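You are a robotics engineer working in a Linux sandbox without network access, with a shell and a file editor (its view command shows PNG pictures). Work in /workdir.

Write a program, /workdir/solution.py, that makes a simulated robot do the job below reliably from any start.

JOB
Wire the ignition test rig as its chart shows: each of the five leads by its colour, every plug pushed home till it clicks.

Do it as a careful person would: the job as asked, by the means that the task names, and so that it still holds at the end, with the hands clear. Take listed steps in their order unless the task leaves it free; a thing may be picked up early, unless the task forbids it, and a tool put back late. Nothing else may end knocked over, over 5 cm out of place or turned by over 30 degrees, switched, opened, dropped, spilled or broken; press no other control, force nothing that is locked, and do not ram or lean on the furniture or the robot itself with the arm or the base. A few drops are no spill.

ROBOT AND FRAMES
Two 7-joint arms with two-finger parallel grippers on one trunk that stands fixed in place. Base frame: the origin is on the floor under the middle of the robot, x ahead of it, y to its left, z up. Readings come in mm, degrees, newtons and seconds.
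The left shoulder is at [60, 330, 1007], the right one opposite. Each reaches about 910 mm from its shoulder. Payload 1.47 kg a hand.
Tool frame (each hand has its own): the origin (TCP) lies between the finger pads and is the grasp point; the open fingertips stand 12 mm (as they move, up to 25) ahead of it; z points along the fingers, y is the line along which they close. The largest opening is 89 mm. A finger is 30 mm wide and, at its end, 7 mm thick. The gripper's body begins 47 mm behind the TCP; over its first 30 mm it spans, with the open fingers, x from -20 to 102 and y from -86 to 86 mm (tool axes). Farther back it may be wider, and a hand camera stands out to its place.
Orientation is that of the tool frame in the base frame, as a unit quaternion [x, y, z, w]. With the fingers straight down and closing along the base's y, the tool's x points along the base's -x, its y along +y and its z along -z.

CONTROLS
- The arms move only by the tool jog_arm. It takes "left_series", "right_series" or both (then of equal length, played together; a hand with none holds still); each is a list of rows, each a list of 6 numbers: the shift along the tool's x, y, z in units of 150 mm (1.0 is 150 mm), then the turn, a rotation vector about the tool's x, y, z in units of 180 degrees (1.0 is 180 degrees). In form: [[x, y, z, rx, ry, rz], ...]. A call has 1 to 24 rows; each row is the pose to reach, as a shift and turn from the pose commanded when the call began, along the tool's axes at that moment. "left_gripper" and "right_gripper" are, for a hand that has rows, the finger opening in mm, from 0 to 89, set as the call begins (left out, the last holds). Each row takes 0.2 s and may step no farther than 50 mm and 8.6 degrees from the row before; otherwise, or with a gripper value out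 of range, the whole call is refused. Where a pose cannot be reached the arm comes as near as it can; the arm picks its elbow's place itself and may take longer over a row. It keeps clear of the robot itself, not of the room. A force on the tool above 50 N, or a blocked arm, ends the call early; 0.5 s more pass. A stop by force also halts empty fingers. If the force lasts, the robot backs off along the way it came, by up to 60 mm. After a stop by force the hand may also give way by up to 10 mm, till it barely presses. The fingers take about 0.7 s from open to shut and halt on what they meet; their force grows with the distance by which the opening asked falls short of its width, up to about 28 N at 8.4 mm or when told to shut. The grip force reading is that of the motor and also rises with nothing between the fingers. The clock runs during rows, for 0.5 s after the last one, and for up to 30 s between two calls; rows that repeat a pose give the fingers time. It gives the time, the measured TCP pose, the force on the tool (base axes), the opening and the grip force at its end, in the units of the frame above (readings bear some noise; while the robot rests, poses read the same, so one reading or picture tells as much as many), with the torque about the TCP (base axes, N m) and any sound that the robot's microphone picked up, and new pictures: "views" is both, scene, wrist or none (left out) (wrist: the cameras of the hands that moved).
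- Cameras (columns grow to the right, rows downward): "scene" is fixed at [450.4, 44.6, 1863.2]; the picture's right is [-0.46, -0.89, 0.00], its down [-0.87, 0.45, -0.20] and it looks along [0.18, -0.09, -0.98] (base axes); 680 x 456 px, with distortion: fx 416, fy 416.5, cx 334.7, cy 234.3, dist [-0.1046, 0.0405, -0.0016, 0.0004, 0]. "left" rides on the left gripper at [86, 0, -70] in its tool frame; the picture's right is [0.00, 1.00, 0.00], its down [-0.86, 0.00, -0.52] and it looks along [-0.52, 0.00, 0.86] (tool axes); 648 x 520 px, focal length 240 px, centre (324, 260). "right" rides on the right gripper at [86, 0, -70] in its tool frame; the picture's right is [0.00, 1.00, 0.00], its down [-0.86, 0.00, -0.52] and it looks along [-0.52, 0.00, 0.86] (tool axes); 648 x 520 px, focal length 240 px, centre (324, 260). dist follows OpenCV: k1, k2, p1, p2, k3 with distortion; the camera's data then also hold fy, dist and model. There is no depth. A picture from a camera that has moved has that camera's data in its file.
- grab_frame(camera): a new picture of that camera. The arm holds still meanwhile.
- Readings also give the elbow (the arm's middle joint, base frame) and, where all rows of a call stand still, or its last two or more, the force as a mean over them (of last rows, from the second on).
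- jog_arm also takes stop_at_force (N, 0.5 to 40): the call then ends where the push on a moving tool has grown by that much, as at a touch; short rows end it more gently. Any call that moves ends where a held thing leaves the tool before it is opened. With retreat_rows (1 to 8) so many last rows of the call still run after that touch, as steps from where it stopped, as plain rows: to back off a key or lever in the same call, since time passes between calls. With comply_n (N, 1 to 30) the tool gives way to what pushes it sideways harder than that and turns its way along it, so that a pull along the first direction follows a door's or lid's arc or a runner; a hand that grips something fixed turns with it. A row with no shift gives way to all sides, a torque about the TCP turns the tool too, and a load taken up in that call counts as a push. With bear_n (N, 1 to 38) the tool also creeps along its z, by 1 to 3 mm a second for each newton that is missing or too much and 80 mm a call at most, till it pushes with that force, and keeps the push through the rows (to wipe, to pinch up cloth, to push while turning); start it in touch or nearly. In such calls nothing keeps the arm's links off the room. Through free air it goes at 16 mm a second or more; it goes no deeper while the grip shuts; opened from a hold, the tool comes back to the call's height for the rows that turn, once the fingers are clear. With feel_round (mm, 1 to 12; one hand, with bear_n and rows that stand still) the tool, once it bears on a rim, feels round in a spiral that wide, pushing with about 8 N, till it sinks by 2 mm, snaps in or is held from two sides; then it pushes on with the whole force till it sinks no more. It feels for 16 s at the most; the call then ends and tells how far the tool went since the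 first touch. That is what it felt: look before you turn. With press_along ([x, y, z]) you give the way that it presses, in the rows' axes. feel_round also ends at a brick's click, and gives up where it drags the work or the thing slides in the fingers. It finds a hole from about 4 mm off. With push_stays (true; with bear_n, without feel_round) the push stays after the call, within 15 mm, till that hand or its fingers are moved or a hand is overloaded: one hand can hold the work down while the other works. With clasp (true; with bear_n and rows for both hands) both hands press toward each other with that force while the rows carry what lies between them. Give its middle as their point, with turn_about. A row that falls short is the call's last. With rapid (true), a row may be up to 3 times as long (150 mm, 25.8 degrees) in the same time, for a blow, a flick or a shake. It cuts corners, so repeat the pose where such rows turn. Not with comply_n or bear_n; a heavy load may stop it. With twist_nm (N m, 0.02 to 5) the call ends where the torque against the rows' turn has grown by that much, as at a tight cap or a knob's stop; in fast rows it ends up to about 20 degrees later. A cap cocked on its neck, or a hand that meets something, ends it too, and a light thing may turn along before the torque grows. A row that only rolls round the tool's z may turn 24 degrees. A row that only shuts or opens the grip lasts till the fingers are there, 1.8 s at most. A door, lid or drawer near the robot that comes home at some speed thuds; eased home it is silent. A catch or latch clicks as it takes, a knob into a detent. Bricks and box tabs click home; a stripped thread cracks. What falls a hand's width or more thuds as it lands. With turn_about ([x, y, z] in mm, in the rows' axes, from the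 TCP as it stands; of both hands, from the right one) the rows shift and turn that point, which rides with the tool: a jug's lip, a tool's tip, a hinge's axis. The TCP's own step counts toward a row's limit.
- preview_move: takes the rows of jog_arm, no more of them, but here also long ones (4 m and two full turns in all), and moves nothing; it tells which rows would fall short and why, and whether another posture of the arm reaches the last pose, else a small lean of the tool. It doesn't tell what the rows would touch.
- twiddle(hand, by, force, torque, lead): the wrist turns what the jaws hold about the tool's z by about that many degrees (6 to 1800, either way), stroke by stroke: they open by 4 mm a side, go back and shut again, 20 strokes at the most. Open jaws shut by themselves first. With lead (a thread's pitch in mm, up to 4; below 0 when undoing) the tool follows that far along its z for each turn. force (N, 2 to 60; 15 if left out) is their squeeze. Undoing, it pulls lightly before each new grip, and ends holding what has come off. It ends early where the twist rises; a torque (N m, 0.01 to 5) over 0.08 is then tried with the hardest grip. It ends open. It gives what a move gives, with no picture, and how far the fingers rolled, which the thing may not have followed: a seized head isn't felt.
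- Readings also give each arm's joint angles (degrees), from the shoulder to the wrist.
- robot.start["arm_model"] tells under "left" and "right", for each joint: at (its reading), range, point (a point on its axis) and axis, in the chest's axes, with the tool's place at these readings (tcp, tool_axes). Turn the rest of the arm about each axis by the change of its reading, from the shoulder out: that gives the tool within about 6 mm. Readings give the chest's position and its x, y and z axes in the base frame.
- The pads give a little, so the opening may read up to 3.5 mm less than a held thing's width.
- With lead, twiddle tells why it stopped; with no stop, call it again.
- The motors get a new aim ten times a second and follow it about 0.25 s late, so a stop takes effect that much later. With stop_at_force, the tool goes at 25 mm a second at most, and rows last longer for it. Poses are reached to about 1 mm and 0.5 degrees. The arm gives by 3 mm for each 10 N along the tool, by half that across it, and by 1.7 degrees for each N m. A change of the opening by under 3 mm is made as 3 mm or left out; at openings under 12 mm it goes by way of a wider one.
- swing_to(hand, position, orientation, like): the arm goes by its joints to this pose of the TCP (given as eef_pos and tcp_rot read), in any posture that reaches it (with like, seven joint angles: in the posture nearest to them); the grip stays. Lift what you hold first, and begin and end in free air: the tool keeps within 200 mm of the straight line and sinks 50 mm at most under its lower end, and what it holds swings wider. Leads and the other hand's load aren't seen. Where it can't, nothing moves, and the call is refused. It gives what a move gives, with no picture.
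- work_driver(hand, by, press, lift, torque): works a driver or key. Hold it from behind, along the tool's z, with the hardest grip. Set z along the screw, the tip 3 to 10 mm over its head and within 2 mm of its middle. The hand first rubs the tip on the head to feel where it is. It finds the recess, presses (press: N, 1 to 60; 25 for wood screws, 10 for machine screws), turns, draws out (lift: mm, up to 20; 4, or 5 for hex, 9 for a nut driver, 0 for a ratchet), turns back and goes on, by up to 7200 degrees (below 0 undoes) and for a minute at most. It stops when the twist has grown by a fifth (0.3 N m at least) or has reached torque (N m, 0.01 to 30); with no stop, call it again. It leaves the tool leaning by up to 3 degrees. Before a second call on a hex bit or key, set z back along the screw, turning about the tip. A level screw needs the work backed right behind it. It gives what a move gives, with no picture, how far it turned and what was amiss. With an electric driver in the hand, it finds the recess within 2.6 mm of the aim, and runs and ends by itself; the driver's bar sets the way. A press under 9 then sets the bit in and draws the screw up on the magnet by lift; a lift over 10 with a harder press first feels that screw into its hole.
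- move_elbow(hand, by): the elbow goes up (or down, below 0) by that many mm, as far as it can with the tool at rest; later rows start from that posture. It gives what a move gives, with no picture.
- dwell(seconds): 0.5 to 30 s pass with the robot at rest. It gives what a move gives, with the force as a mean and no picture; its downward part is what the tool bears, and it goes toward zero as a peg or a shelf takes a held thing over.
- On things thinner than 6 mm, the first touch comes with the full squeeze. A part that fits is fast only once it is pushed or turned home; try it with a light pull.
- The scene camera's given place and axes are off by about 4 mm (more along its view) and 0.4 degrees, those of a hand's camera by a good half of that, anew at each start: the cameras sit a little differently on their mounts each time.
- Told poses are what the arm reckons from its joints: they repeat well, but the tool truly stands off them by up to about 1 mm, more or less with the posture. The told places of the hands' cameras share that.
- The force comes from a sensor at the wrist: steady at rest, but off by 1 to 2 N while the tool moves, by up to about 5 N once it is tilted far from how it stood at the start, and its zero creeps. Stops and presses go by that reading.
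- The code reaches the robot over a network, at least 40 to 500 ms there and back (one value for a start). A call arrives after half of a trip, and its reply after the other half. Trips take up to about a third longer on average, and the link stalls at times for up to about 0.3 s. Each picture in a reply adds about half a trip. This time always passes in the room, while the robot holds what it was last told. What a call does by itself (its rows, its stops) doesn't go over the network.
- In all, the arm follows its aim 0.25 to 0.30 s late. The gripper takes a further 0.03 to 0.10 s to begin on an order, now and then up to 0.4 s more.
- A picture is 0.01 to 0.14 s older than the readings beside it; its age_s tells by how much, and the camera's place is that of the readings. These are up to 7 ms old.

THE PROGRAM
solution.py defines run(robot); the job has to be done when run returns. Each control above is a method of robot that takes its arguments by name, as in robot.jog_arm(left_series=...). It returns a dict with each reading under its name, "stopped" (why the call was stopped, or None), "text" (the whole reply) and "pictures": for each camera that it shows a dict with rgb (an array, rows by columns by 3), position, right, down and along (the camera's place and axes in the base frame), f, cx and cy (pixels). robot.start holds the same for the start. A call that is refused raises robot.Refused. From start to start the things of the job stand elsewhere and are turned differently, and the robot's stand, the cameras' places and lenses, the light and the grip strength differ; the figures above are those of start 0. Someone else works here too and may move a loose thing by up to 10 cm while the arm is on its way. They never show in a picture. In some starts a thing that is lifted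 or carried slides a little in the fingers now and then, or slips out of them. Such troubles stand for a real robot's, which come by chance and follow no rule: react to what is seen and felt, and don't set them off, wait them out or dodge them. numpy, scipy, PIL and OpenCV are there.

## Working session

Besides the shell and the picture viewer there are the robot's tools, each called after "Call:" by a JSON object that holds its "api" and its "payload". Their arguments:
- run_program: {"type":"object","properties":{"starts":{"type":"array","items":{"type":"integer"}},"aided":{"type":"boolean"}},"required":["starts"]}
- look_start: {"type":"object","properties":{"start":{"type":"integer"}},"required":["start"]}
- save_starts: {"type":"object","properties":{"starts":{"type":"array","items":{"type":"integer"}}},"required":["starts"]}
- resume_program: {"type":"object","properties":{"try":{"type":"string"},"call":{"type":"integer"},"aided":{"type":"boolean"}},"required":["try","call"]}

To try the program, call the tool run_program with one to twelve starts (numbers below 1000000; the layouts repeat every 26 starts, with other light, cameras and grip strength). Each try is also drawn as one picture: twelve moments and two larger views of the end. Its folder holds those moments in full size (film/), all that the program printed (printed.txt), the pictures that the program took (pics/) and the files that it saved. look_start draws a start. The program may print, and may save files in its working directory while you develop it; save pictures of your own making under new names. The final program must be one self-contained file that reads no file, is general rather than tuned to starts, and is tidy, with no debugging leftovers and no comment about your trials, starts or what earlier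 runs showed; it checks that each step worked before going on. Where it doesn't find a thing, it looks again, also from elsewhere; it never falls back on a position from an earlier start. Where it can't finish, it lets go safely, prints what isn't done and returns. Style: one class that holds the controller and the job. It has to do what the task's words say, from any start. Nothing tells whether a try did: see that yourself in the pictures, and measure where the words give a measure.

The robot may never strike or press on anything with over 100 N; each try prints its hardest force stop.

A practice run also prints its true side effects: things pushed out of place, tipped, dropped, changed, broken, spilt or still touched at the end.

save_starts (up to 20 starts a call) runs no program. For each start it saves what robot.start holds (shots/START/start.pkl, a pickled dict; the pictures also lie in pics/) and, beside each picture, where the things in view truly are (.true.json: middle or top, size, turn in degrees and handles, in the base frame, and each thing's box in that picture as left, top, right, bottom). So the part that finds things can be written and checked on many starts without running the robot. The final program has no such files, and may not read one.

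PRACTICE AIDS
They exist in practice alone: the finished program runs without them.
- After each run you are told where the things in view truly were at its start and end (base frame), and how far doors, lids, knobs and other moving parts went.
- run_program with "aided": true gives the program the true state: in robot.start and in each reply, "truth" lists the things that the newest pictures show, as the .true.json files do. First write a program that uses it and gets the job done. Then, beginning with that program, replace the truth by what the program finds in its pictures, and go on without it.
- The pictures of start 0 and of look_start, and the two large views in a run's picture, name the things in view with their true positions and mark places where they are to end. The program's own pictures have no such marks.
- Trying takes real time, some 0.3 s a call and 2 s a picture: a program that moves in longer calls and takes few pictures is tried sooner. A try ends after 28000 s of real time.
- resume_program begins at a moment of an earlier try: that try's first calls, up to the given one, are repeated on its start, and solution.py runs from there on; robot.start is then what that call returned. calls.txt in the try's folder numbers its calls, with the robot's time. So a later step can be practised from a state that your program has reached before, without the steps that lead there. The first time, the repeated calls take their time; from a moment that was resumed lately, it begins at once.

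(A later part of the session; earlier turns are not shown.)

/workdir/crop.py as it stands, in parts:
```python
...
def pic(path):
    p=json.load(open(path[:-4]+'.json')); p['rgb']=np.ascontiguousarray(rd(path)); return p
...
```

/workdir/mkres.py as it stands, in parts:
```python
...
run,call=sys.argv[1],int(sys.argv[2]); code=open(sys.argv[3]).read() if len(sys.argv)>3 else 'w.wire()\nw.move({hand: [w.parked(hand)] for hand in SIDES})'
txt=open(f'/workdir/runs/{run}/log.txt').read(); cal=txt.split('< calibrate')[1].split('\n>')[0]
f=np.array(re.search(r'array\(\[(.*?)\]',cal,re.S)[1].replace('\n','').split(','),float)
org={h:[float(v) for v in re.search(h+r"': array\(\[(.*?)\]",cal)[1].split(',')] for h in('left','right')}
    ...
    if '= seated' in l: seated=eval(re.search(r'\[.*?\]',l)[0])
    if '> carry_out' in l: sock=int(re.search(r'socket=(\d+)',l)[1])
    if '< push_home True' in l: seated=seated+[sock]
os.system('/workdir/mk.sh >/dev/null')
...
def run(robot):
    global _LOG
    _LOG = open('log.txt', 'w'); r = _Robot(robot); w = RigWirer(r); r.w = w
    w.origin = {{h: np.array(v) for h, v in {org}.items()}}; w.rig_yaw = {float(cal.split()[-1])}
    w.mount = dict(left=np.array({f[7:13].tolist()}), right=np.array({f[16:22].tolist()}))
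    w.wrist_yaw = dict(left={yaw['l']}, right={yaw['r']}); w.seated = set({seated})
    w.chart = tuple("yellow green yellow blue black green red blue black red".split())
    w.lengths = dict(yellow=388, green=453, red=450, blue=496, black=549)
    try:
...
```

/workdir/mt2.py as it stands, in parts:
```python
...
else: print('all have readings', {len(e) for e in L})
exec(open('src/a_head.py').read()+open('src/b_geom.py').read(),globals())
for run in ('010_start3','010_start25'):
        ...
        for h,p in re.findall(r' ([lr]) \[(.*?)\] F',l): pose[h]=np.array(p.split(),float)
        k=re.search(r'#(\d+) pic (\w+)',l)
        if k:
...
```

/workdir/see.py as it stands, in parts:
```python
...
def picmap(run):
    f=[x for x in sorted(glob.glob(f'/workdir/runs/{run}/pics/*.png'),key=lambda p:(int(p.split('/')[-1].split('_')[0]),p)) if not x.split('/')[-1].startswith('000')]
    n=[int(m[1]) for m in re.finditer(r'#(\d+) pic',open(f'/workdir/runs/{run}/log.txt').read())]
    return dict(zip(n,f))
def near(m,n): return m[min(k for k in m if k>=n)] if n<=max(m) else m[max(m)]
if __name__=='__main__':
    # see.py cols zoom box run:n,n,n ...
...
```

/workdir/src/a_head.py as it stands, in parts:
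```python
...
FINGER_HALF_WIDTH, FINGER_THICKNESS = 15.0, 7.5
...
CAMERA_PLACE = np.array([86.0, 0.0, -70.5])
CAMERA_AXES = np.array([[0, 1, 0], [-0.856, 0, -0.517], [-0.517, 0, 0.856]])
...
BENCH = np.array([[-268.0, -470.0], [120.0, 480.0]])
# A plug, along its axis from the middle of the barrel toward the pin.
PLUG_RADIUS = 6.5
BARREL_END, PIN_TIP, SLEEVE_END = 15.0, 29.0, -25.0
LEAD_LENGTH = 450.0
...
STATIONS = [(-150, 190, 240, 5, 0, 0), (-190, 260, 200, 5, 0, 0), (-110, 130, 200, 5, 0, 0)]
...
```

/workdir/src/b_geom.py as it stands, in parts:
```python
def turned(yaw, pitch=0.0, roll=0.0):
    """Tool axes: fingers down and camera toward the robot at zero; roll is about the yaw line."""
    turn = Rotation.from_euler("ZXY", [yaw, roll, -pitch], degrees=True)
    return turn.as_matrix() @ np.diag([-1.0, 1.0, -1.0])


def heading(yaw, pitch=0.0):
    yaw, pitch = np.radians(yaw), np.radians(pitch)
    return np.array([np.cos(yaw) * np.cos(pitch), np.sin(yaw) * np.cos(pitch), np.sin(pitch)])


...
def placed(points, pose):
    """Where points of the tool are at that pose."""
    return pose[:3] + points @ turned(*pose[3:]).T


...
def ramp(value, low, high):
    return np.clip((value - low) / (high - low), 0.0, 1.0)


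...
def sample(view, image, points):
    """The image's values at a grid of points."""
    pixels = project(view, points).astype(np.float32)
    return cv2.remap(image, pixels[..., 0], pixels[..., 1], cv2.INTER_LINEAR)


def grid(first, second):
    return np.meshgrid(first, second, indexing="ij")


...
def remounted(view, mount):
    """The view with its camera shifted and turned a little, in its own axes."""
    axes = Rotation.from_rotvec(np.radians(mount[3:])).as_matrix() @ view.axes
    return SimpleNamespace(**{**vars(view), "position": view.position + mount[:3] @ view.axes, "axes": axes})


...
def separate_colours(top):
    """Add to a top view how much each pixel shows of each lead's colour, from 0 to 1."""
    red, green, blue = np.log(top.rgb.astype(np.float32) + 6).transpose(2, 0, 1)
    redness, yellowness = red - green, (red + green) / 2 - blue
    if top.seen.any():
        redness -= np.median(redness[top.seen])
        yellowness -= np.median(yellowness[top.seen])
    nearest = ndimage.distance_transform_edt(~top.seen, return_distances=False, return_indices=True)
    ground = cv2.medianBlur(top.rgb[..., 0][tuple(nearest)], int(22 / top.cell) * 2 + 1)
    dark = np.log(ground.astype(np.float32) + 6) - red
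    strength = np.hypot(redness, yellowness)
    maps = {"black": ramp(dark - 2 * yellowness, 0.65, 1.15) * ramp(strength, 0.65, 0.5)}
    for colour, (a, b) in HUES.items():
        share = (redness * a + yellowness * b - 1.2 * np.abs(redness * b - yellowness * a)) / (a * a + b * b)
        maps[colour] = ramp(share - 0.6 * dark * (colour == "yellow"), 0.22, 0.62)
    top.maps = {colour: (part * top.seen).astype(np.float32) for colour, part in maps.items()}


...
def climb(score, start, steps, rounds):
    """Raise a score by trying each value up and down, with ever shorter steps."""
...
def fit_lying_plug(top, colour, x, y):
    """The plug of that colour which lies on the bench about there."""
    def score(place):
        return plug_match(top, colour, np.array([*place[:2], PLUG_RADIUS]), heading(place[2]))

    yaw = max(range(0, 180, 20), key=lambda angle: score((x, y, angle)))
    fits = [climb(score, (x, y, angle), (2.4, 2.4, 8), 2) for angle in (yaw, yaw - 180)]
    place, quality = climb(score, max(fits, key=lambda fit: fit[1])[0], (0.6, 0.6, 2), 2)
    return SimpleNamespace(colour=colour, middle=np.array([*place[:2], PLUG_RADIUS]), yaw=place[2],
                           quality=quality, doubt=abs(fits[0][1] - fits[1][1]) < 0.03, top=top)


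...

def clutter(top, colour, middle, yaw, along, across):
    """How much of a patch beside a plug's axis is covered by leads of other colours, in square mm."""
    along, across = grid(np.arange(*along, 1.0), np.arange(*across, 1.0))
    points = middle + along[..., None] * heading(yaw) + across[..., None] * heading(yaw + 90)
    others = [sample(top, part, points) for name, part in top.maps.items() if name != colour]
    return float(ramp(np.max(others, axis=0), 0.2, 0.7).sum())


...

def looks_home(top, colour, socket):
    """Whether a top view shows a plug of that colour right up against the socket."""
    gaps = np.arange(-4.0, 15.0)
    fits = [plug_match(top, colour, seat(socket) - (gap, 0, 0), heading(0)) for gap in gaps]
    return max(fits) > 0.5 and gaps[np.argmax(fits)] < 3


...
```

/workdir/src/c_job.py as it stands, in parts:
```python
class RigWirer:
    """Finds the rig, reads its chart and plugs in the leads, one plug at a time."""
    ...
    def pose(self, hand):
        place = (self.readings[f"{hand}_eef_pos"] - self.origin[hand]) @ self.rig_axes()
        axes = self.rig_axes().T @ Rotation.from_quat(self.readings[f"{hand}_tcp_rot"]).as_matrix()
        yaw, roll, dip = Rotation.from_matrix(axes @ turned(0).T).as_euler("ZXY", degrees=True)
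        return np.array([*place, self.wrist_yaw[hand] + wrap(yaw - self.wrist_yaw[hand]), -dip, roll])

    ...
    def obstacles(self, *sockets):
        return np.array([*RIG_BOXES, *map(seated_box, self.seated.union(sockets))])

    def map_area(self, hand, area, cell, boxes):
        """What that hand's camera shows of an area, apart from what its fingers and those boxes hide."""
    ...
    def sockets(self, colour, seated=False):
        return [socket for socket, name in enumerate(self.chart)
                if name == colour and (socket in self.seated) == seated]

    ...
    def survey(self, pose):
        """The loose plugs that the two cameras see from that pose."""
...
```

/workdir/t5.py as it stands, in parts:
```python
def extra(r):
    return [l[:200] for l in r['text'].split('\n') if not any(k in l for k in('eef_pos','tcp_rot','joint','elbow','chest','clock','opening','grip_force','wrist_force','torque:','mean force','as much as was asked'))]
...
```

View /workdir/v/a.png

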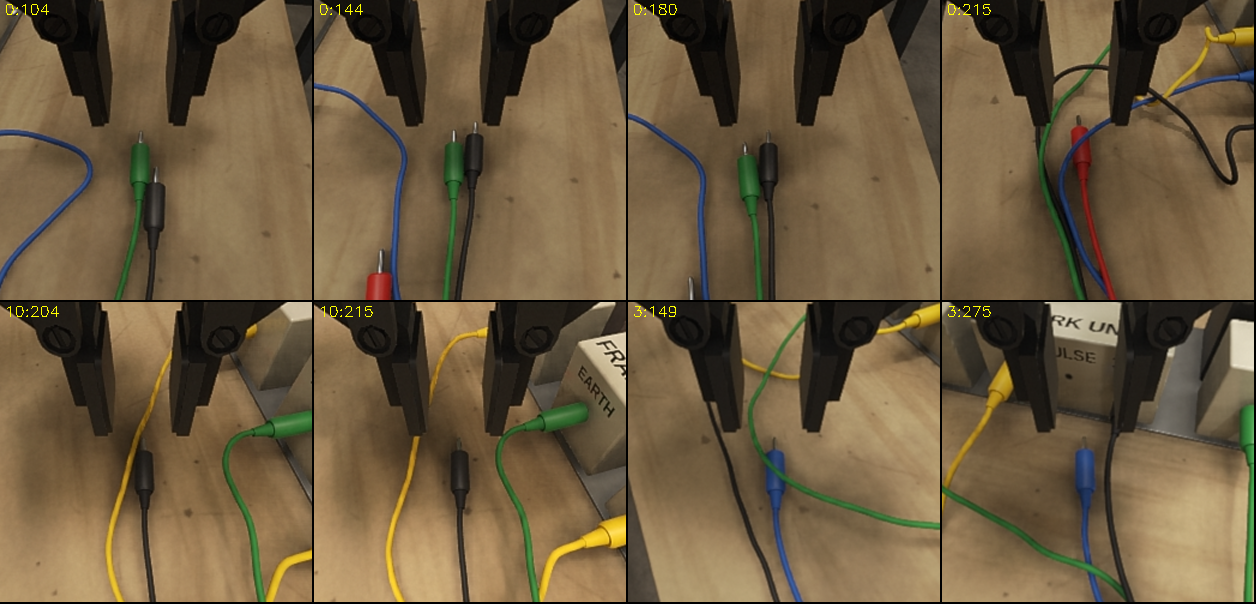

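```bash
cd /workdir && cp -r src src_v2 && python3 - <<'EOF'
import re
p='src/b_geom.py'; s=open(p).read()
old=s[s.index('def clutter(top'):s.index('def looks_home')]
new='''def lead_match(top, colour, middle, yaw, along):
    """How well a straight piece of lead of that colour fits there (1 at best)."""
    along, across = grid(np.arange(*along, 1.5), np.array([-6.0, -1.0, 0.0, 1.0, 6.0]))
    points = middle + along[..., None] * heading(yaw) + across[..., None] * heading(yaw + 90)
    return float(sample(top, top.maps[colour], points).mean(axis=0) @ (-0.3, 0.3, 0.4, 0.3, -0.3))


def fit_stretch(top, stretch, leeway):
    """A finger's width of lead as that view shows it, up to so far beside where it was thought."""
    def score(place):
        middle = stretch.middle + place[0] * heading(stretch.yaw + 90)
        return lead_match(top, stretch.colour, middle, stretch.yaw + place[1], (-15, 16))

    start = max(product(np.arange(-leeway, leeway + 1, 2), (-12, 0, 12)), key=score)
    (aside, turn), quality = climb(score, start, (1, 6), 2)
    return SimpleNamespace(colour=stretch.colour, middle=stretch.middle + aside * heading(stretch.yaw + 90),
                           yaw=stretch.yaw + turn, behind=stretch.behind, quality=quality, top=top)


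def follow_lead(plug):
    """Stretches of a lying plug's lead, from the plug on, as far as the lead can be made out."""
    top, colour, yaw = plug.top, plug.colour, plug.yaw
    middle = (plug.middle + SLEEVE_END * heading(yaw)) * (1, 1, 0) + (0, 0, LEAD_RADIUS)
    stretches = []
    for behind in np.arange(12 - SLEEVE_END, 190, 12):
        yaw = max(yaw + np.arange(-42, 43, 6), key=lambda yaw: lead_match(top, colour, middle, yaw, (-24, 0)))
        stretch = SimpleNamespace(colour=colour, middle=middle - 12 * heading(yaw), yaw=yaw, behind=behind)
        stretches.append(fit_stretch(top, stretch, 0))
        middle, yaw = stretches[-1].middle, stretches[-1].yaw
        if max(stretch.quality for stretch in stretches[-2:]) < 0.2:
            break
    return [stretch for stretch in stretches if stretch.quality > 0.35]


def clutter(thing, grip):
    """How much foreign lead lies under either finger and between them, in square mm, when a plug
    or a stretch of lead is gripped so far along it."""
    along, across = grid(grip + np.arange(-FINGER_HALF_WIDTH - 2, FINGER_HALF_WIDTH + 3), np.arange(-19.5, 20))
    points = thing.middle + along[..., None] * heading(thing.yaw) + across[..., None] * heading(thing.yaw + 90)
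    others = [sample(thing.top, part, points) * ((name != thing.colour) | (np.abs(across) > 9))
              for name, part in thing.top.maps.items()]
    return [float(part.sum()) for part in np.split(ramp(np.max(others, axis=0), 0.2, 0.7), (11, 29), axis=1)]


def crowding(tops, colour, spots):
    """How thickly leads of other colours lie round each of those spots."""
    crowds = []
    for top in tops:
        others = ramp(np.max([part for name, part in top.maps.items() if name != colour], axis=0), 0.2, 0.7)
        crowds.append(sample(top, cv2.GaussianBlur(others, (0, 0), 22 / top.cell), spots[None])[0])
    return np.max(crowds, axis=0)


'''
s=s.replace(old,new)
s=s.replace("quality=quality, doubt=abs(fits[0][1] - fits[1][1]) < 0.03, top=top)","behind=0.0, quality=quality, top=top)")
open(p,'w').write(s)
p='src/a_head.py'; s=open(p).read()
s=s.replace("PLUG_RADIUS = 6.5\n","PLUG_RADIUS, LEAD_RADIUS = 6.5, 2.0\n")
open(p,'w').write(s)
EOF
cat > offl.py <<'EOF'
"""offline: rebuild views from a run's log"""
import re,sys,glob,numpy as np,cv2,json
from see import picmap,rd,save,up
import crop
G={}
exec(open('/workdir/src/a_head.py').read()+open('/workdir/src/b_geom.py').read()+open('/workdir/src/c_job.py').read(),G)
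globals().update({k:v for k,v in G.items() if not k.startswith('__')})
def records(run):
    txt=open(f'/workdir/runs/{run}/log.txt').read(); cal=txt.split('< calibrate')[1].split('\n>')[0]
    f=np.array(re.search(r'array\(\[(.*?)\]',cal,re.S)[1].replace('\n','').split(','),float)
    mount=dict(left=f[7:13],right=f[16:22]); pm=picmap(run); pose={}; op={}; ctx=[]; seated=[]; out=[]
    for l in txt.split('\n'):
        s=l.strip()
        for h,p,o in re.findall(r' ([lr]) \[(.*?)\] F\[.*?\] o([\d.]+)',l): pose[h]=np.array(p.split(),float); op[h]=float(o)
        if s.startswith('> '): ctx.append(s)
        elif s.startswith('< ') and ctx: ctx.pop()
        if '= seated' in l: seated=eval(re.search(r'\[.*?\]',l)[0])
        if '> carry_out' in l: sock=int(re.search(r'socket=(\d+)',l)[1])
        if '< push_home True' in l: seated=seated+[sock]
        m=re.match(r'#(\d+) pic (\w+)',s)
        if m and int(m[1]) in pm: out.append(SimpleNamespace(n=int(m[1]),hand=m[2],pose=pose.get(m[2][0]),opening=op.get(m[2][0]),ctx=ctx[-1] if ctx else '',file=pm[int(m[1])],mount=mount[m[2]],seated=list(seated)))
    return out
def wirer(rec_by_hand,face=624):
    w=RigWirer.__new__(RigWirer); w.seated=set(list(rec_by_hand.values())[0].seated); w.readings={f'{h}_opening':r.opening for h,r in rec_by_hand.items()}
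    w.pose=lambda h: rec_by_hand[h].pose
    def view(h):
        r=rec_by_hand[h]; p=crop.pic(r.file)
        v=remounted(SimpleNamespace(hand=h,rgb=p['rgb'],f=p['f'],centre=np.array([p['cx'],p['cy']])-0.5,position=CAMERA_PLACE,axes=CAMERA_AXES),r.mount)
        v.position,v.axes=placed(v.position,r.pose),v.axes@turned(*r.pose[3:]).T
        return v
    w.view=view; w.move=lambda *a,**k: True; w.setbacks=[]; w.lengths={}
    w.chart=tuple("yellow green yellow blue black green red blue black red".split())
    return w
def surveys(run):
    R=[r for r in records(run) if r.ctx.startswith('> survey')]
    return [dict(left=a,right=b) for a,b in zip(R[::2],R[1::2])]
def draw(w,plugs,extra=None):
    a,b=w.tops; cell=a.cell
    H=a.rgb.shape[0]; W=int((BENCH[1,1]-BENCH[0,1])/cell)+1; im=np.zeros((H,W,3),np.uint8)
    k=int(-BENCH[0,1]/cell); im[:,:k]=b.rgb[:,:k]; j=int(90/cell); n=min(a.rgb.shape[1]-j,W-k); im[:,k:k+n]=a.rgb[:,j:j+n]
    im=np.ascontiguousarray(im[::-1,::-1]); px=lambda p:(int(W-1-(p[1]-BENCH[0,1])/cell),int(H-1-(p[0]-BENCH[0,0])/cell))
    for p in plugs:
        cv2.line(im,px(p.middle),px(p.middle+30*heading(p.yaw)),(255,255,255),1)
        for s in follow_lead(p): cv2.circle(im,px(s.middle),2,(255,255,255) if sum(clutter(s,0))<10 else (255,0,255),-1)
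    if extra: extra(im,px)
    return im[int(90/cell):]
if __name__=='__main__':
    ims=[]
    for a in sys.argv[1:]:
        run,ns=a.split(':'); S=surveys(run)
        for n in ns.split(','):
            s=min(S,key=lambda s:abs(s['left'].n-int(n))); w=wirer(s); im=draw(w,w.survey(STATIONS[0])); cv2.putText(im,f"{run[9:]}:{s['left'].n}",(4,14),0,0.5,(255,255,0),1); ims.append(im)
    crop.grid(ims,'a',2)
EOF
time python3 offl.py 011_start0:100,140,211,269 011_start10:92,200 011_start3:145,271
```

```text
real	0m6.293s
user	0m5.297s
sys	0m1.092s
```

View /workdir/v/a.png

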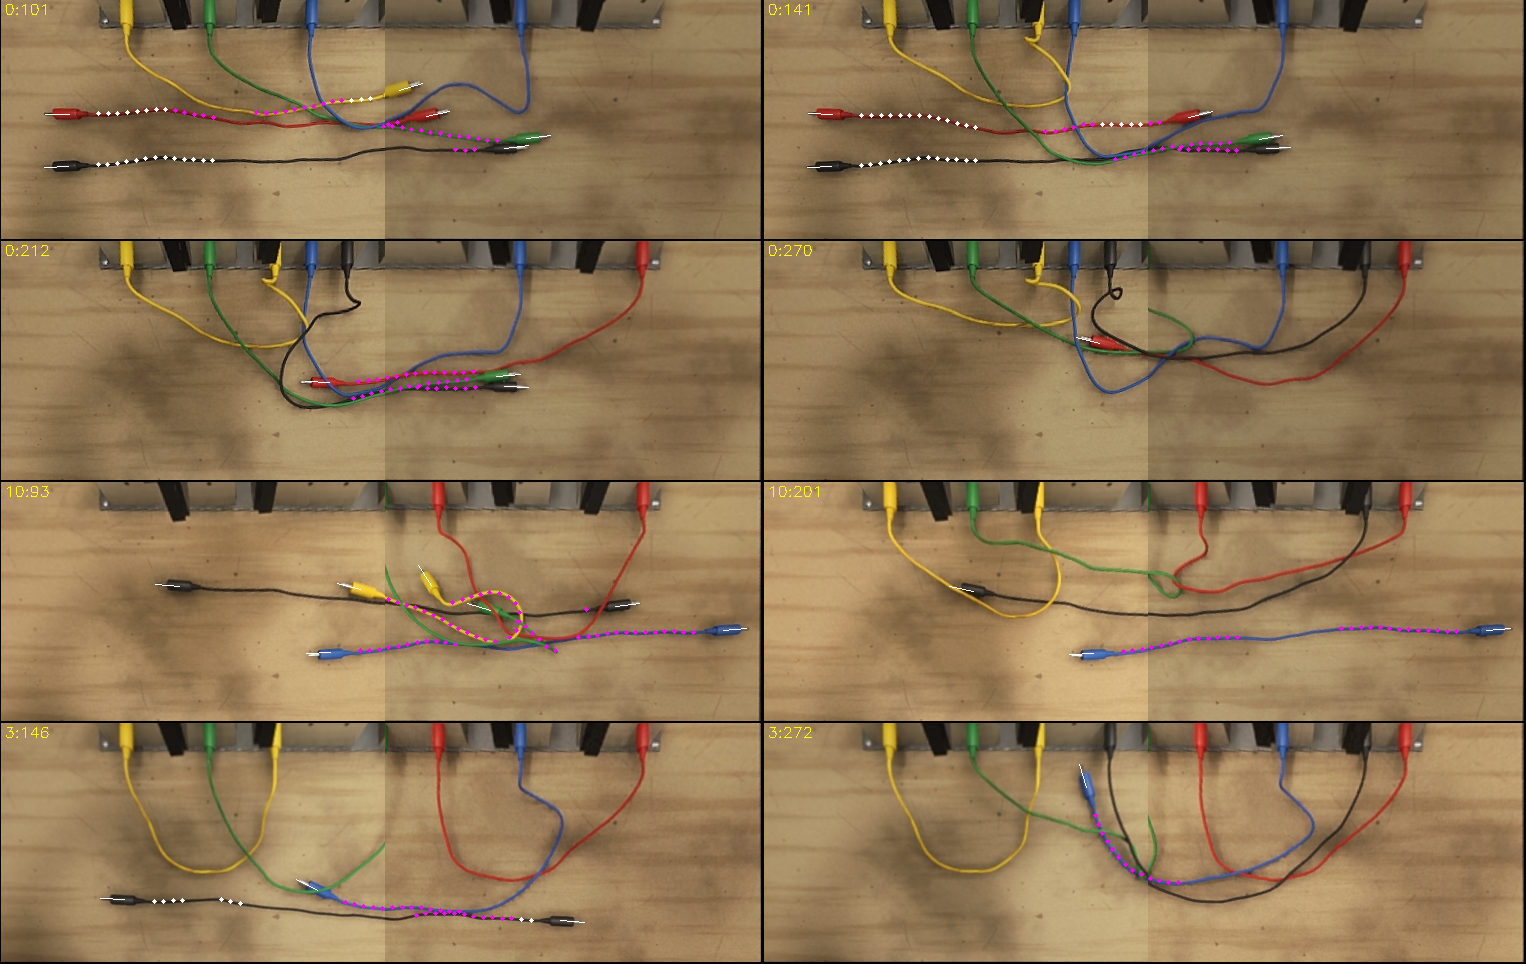

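```bash
cd /workdir && python3 - <<'EOF'
p='src/b_geom.py'; s=open(p).read()
s=s.replace(s[s.index('def lead_match'):s.index('def clutter(thing')],'')
s=s.replace(s[s.index('def clutter(thing'):s.index('def crowding')],'''def clutter(plug, grip):
    """How much lead lies under one finger, between the fingers and under the other one, in
    square mm, when a plug is gripped so far along it."""
    along, across = grid(grip + np.arange(-FINGER_HALF_WIDTH - 1, FINGER_HALF_WIDTH + 3), np.arange(-19.5, 20))
    points = plug.middle + along[..., None] * heading(plug.yaw) + across[..., None] * heading(plug.yaw + 90)
    leads = [sample(plug.top, part, points) * ((name != plug.colour) | (np.abs(across) > 9))
             for name, part in plug.top.maps.items()]
    return [float(part.sum()) for part in np.split(ramp(np.max(leads, axis=0), 0.2, 0.7), (11, 29), axis=1)]


''')
s=s.replace("behind=0.0, quality=quality, top=top)","quality=quality, top=top)")
open(p,'w').write(s)
p='src/a_head.py'; s=open(p).read()
s=s.replace("PLUG_RADIUS, LEAD_RADIUS = 6.5, 2.0\n","PLUG_RADIUS = 6.5\n")
open(p,'w').write(s)
s=open('offl.py').read()
s=s.replace("        for s in follow_lead(p): cv2.circle(im,px(s.middle),2,(255,255,255) if sum(clutter(s,0))<10 else (255,0,255),-1)\n","        cv2.putText(im,','.join(f'{c:.0f}' for c in clutter(p,-6)),px(p.middle+(12,20,0)),0,0.4,(255,255,255),1)\n")
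open('offl.py','w').write(s)
EOF
cat > t1.py <<'EOF'
from offl import *
# middle-strip clutter of plugs in hover views and survey views, by colour
import collections
for run in ('011_start0','011_start10','011_start25','011_start3'):
    out=collections.defaultdict(list)
    s=surveys(run)[0]; w=wirer(s)
    print(run,'survey0',[(p.colour[:3],[int(c) for c in clutter(p,-6)],int(clutter(p,-21)[1])) for p in w.survey(STATIONS[0])])
    txt=open(f'/workdir/runs/{run}/log.txt').read()
    for r in records(run):
        m=re.match(r'> hover \[\w+ (\w+)\((-?\d+),(-?\d+),',r.ctx)
        if not m or r.n>280: continue
        w=wirer({r.hand:r}); c=np.array([float(m[2]),float(m[3])])
        top=w.map_area(r.hand,np.clip(c+np.array([[-75.],[75.]]),*BENCH),0.8,w.obstacles()); p=fit_lying_plug(top,m[1],*c)
        out[m[1]].append(f"#{r.n}:"+','.join(str(int(c)) for c in clutter(p,-6))+f"/{int(clutter(p,-21)[1])}")
    for k,v in out.items(): print('   ',k,' '.join(v))
EOF
python3 t1.py
```

```text
011_start0 survey0 [('red', [0, 0, 0], 0), ('red', [0, 0, 0], 0), ('yel', [0, 0, 0], 0), ('yel', [0, 15, 26], 33), ('gre', [0, 5, 0], 2), ('gre', [0, 1, 0], 1), ('blu', [0, 70, 0], 71), ('blu', [0, 88, 0], 90), ('bla', [0, 1, 0], 1), ('bla', [0, 0, 0], 0)]
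    blue #28:0,30,0/29 #46:0,36,0/34
    yellow #64:0,0,0/0 #113:0,0,0/0 #127:0,0,0/0
    green #81:0,0,0/26 #104:60,51,0/144 #144:216,55,0/18 #153:207,66,0/33 #238:0,0,1/47
    black #162:0,6,0/4 #180:0,99,312/123 #189:0,87,305/116 #228:0,86,306/97 #233:74,62,48/0 #256:0,23,111/0
    red #198:101,22,0/6 #216:0,7,199/6 #274:87,111,59/198 #280:121,82,67/161
011_start10 survey0 [('red', [0, 0, 0], 0), ('red', [0, 2, 11], 0), ('yel', [0, 0, 0], 0), ('yel', [0, 0, 115], 0), ('gre', [0, 0, 63], 5), ('gre', [0, 0, 0], 0), ('blu', [0, 53, 0], 67), ('blu', [0, 56, 0], 66), ('bla', [0, 0, 0], 0), ('bla', [91, 0, 0], 0)]
    red #28:0,0,0/0 #46:0,16,91/0
    yellow #63:0,0,0/0 #107:0,0,63/0 #131:0,0,0/0 #148:0,21,66/47
    green #77:0,0,0/0 #96:38,115,69/105 #102:24,65,144/92 #121:191,23,175/98 #126:69,47,22/94 #165:90,0,0/43
    black #182:0,0,0/0 #204:0,39,162/6 #215:0,8,0/4 #224:0,11,0/7
    blue #241:0,36,0/38 #258:0,45,0/42
011_start25 survey0 [('red', [0, 0, 0], 0), ('red', [0, 0, 0], 0), ('yel', [0, 0, 0], 0), ('yel', [0, 0, 0], 0), ('gre', [54, 0, 0], 0), ('gre', [0, 0, 0], 0), ('blu', [0, 38, 0], 43), ('blu', [0, 57, 0], 65), ('bla', [0, 0, 0], 0), ('bla', [0, 0, 0], 0)]
    yellow #28:0,0,0/0 #46:11,0,1/2 #60:44,11,52/7 #66:44,12,51/7 #94:0,0,0/0
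    green #111:13,73,63/109 #116:0,0,0/99 #133:0,0,0/0
    red #150:0,0,0/0 #168:0,0,0/0
    blue #186:0,36,0/35 #203:0,48,90/30
    black #221:0,0,0/0 #238:0,0,0/0
011_start3 survey0 [('red', [0, 0, 0], 0), ('red', [0, 0, 0], 0), ('yel', [31, 0, 0], 0), ('yel', [0, 0, 0], 0), ('gre', [0, 0, 0], 0), ('gre', [0, 0, 0], 0), ('blu', [0, 74, 0], 52), ('blu', [0, 79, 0], 82), ('bla', [0, 0, 0], 0), ('bla', [0, 0, 0], 0)]
    green #28:0,0,0/0 #79:0,0,0/0 #213:126,4,0/78
    yellow #45:0,0,0/0 #62:0,0,0/0
    red #96:0,0,0/0 #114:0,0,57/35
    blue #132:0,36,0/37 #149:57,107,1/46 #158:0,106,93/139 #170:0,134,0/144 #264:14,180,49/147 #270:82,62,94/44 #275:92,32,0/38
    black #230:0,0,0/0 #247:0,0,0/0
```

```bash
cd /workdir && python3 - <<'EOF'
p='src/b_geom.py'; s=open(p).read()
s=s.replace('''    top.maps = {colour''','''    maps["black"] *= 1 - cv2.dilate(maps["blue"], np.ones((5, 5)))
    top.maps = {colour''')
open(p,'w').write(s)
EOF
python3 t1.py | grep -E "survey0|blue|black"
```

```text
011_start0 survey0 [('red', [0, 0, 0], 0), ('red', [0, 0, 0], 0), ('yel', [0, 0, 0], 0), ('yel', [0, 7, 12], 11), ('gre', [0, 5, 0], 2), ('gre', [0, 1, 0], 1), ('blu', [0, 0, 0], 0), ('blu', [0, 0, 0], 0), ('bla', [0, 0, 0], 0), ('bla', [0, 1, 0], 1)]
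    blue #28:0,0,0/0 #46:0,0,0/0
    black #162:0,6,0/4 #180:0,99,312/123 #189:0,83,303/115 #228:0,84,299/108 #233:73,62,47/0 #256:0,23,111/0
011_start10 survey0 [('red', [0, 0, 0], 0), ('red', [0, 2, 11], 0), ('yel', [0, 0, 0], 0), ('yel', [0, 0, 104], 0), ('gre', [0, 0, 63], 5), ('gre', [0, 0, 0], 0), ('blu', [0, 0, 0], 0), ('blu', [0, 0, 0], 0), ('bla', [0, 0, 0], 0), ('bla', [91, 0, 0], 0)]
    black #182:0,0,0/0 #204:0,39,162/6 #215:0,8,0/4 #224:0,11,0/7
    blue #241:0,0,0/0 #258:0,0,0/0
011_start25 survey0 [('red', [0, 0, 0], 0), ('red', [0, 0, 0], 0), ('yel', [0, 0, 0], 0), ('yel', [0, 0, 0], 0), ('gre', [54, 0, 0], 0), ('gre', [0, 0, 0], 0), ('blu', [0, 0, 0], 0), ('blu', [0, 0, 0], 0), ('bla', [0, 0, 0], 0), ('bla', [0, 0, 0], 0)]
    blue #186:0,0,0/0 #203:0,2,90/0
    black #221:0,0,0/0 #238:0,0,0/0
011_start3 survey0 [('red', [0, 0, 0], 0), ('red', [0, 0, 0], 0), ('yel', [31, 0, 0], 0), ('yel', [0, 0, 0], 0), ('gre', [0, 0, 0], 0), ('gre', [0, 0, 0], 0), ('blu', [0, 0, 0], 0), ('blu', [0, 0, 0], 0), ('bla', [0, 0, 0], 0), ('bla', [0, 0, 0], 0)]
    blue #132:0,0,0/0 #149:57,77,1/19 #158:0,58,93/108 #170:0,93,0/116 #264:11,99,49/103 #270:75,45,92/43 #275:88,0,0/0
    black #230:0,0,0/0 #247:0,0,0/0
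```

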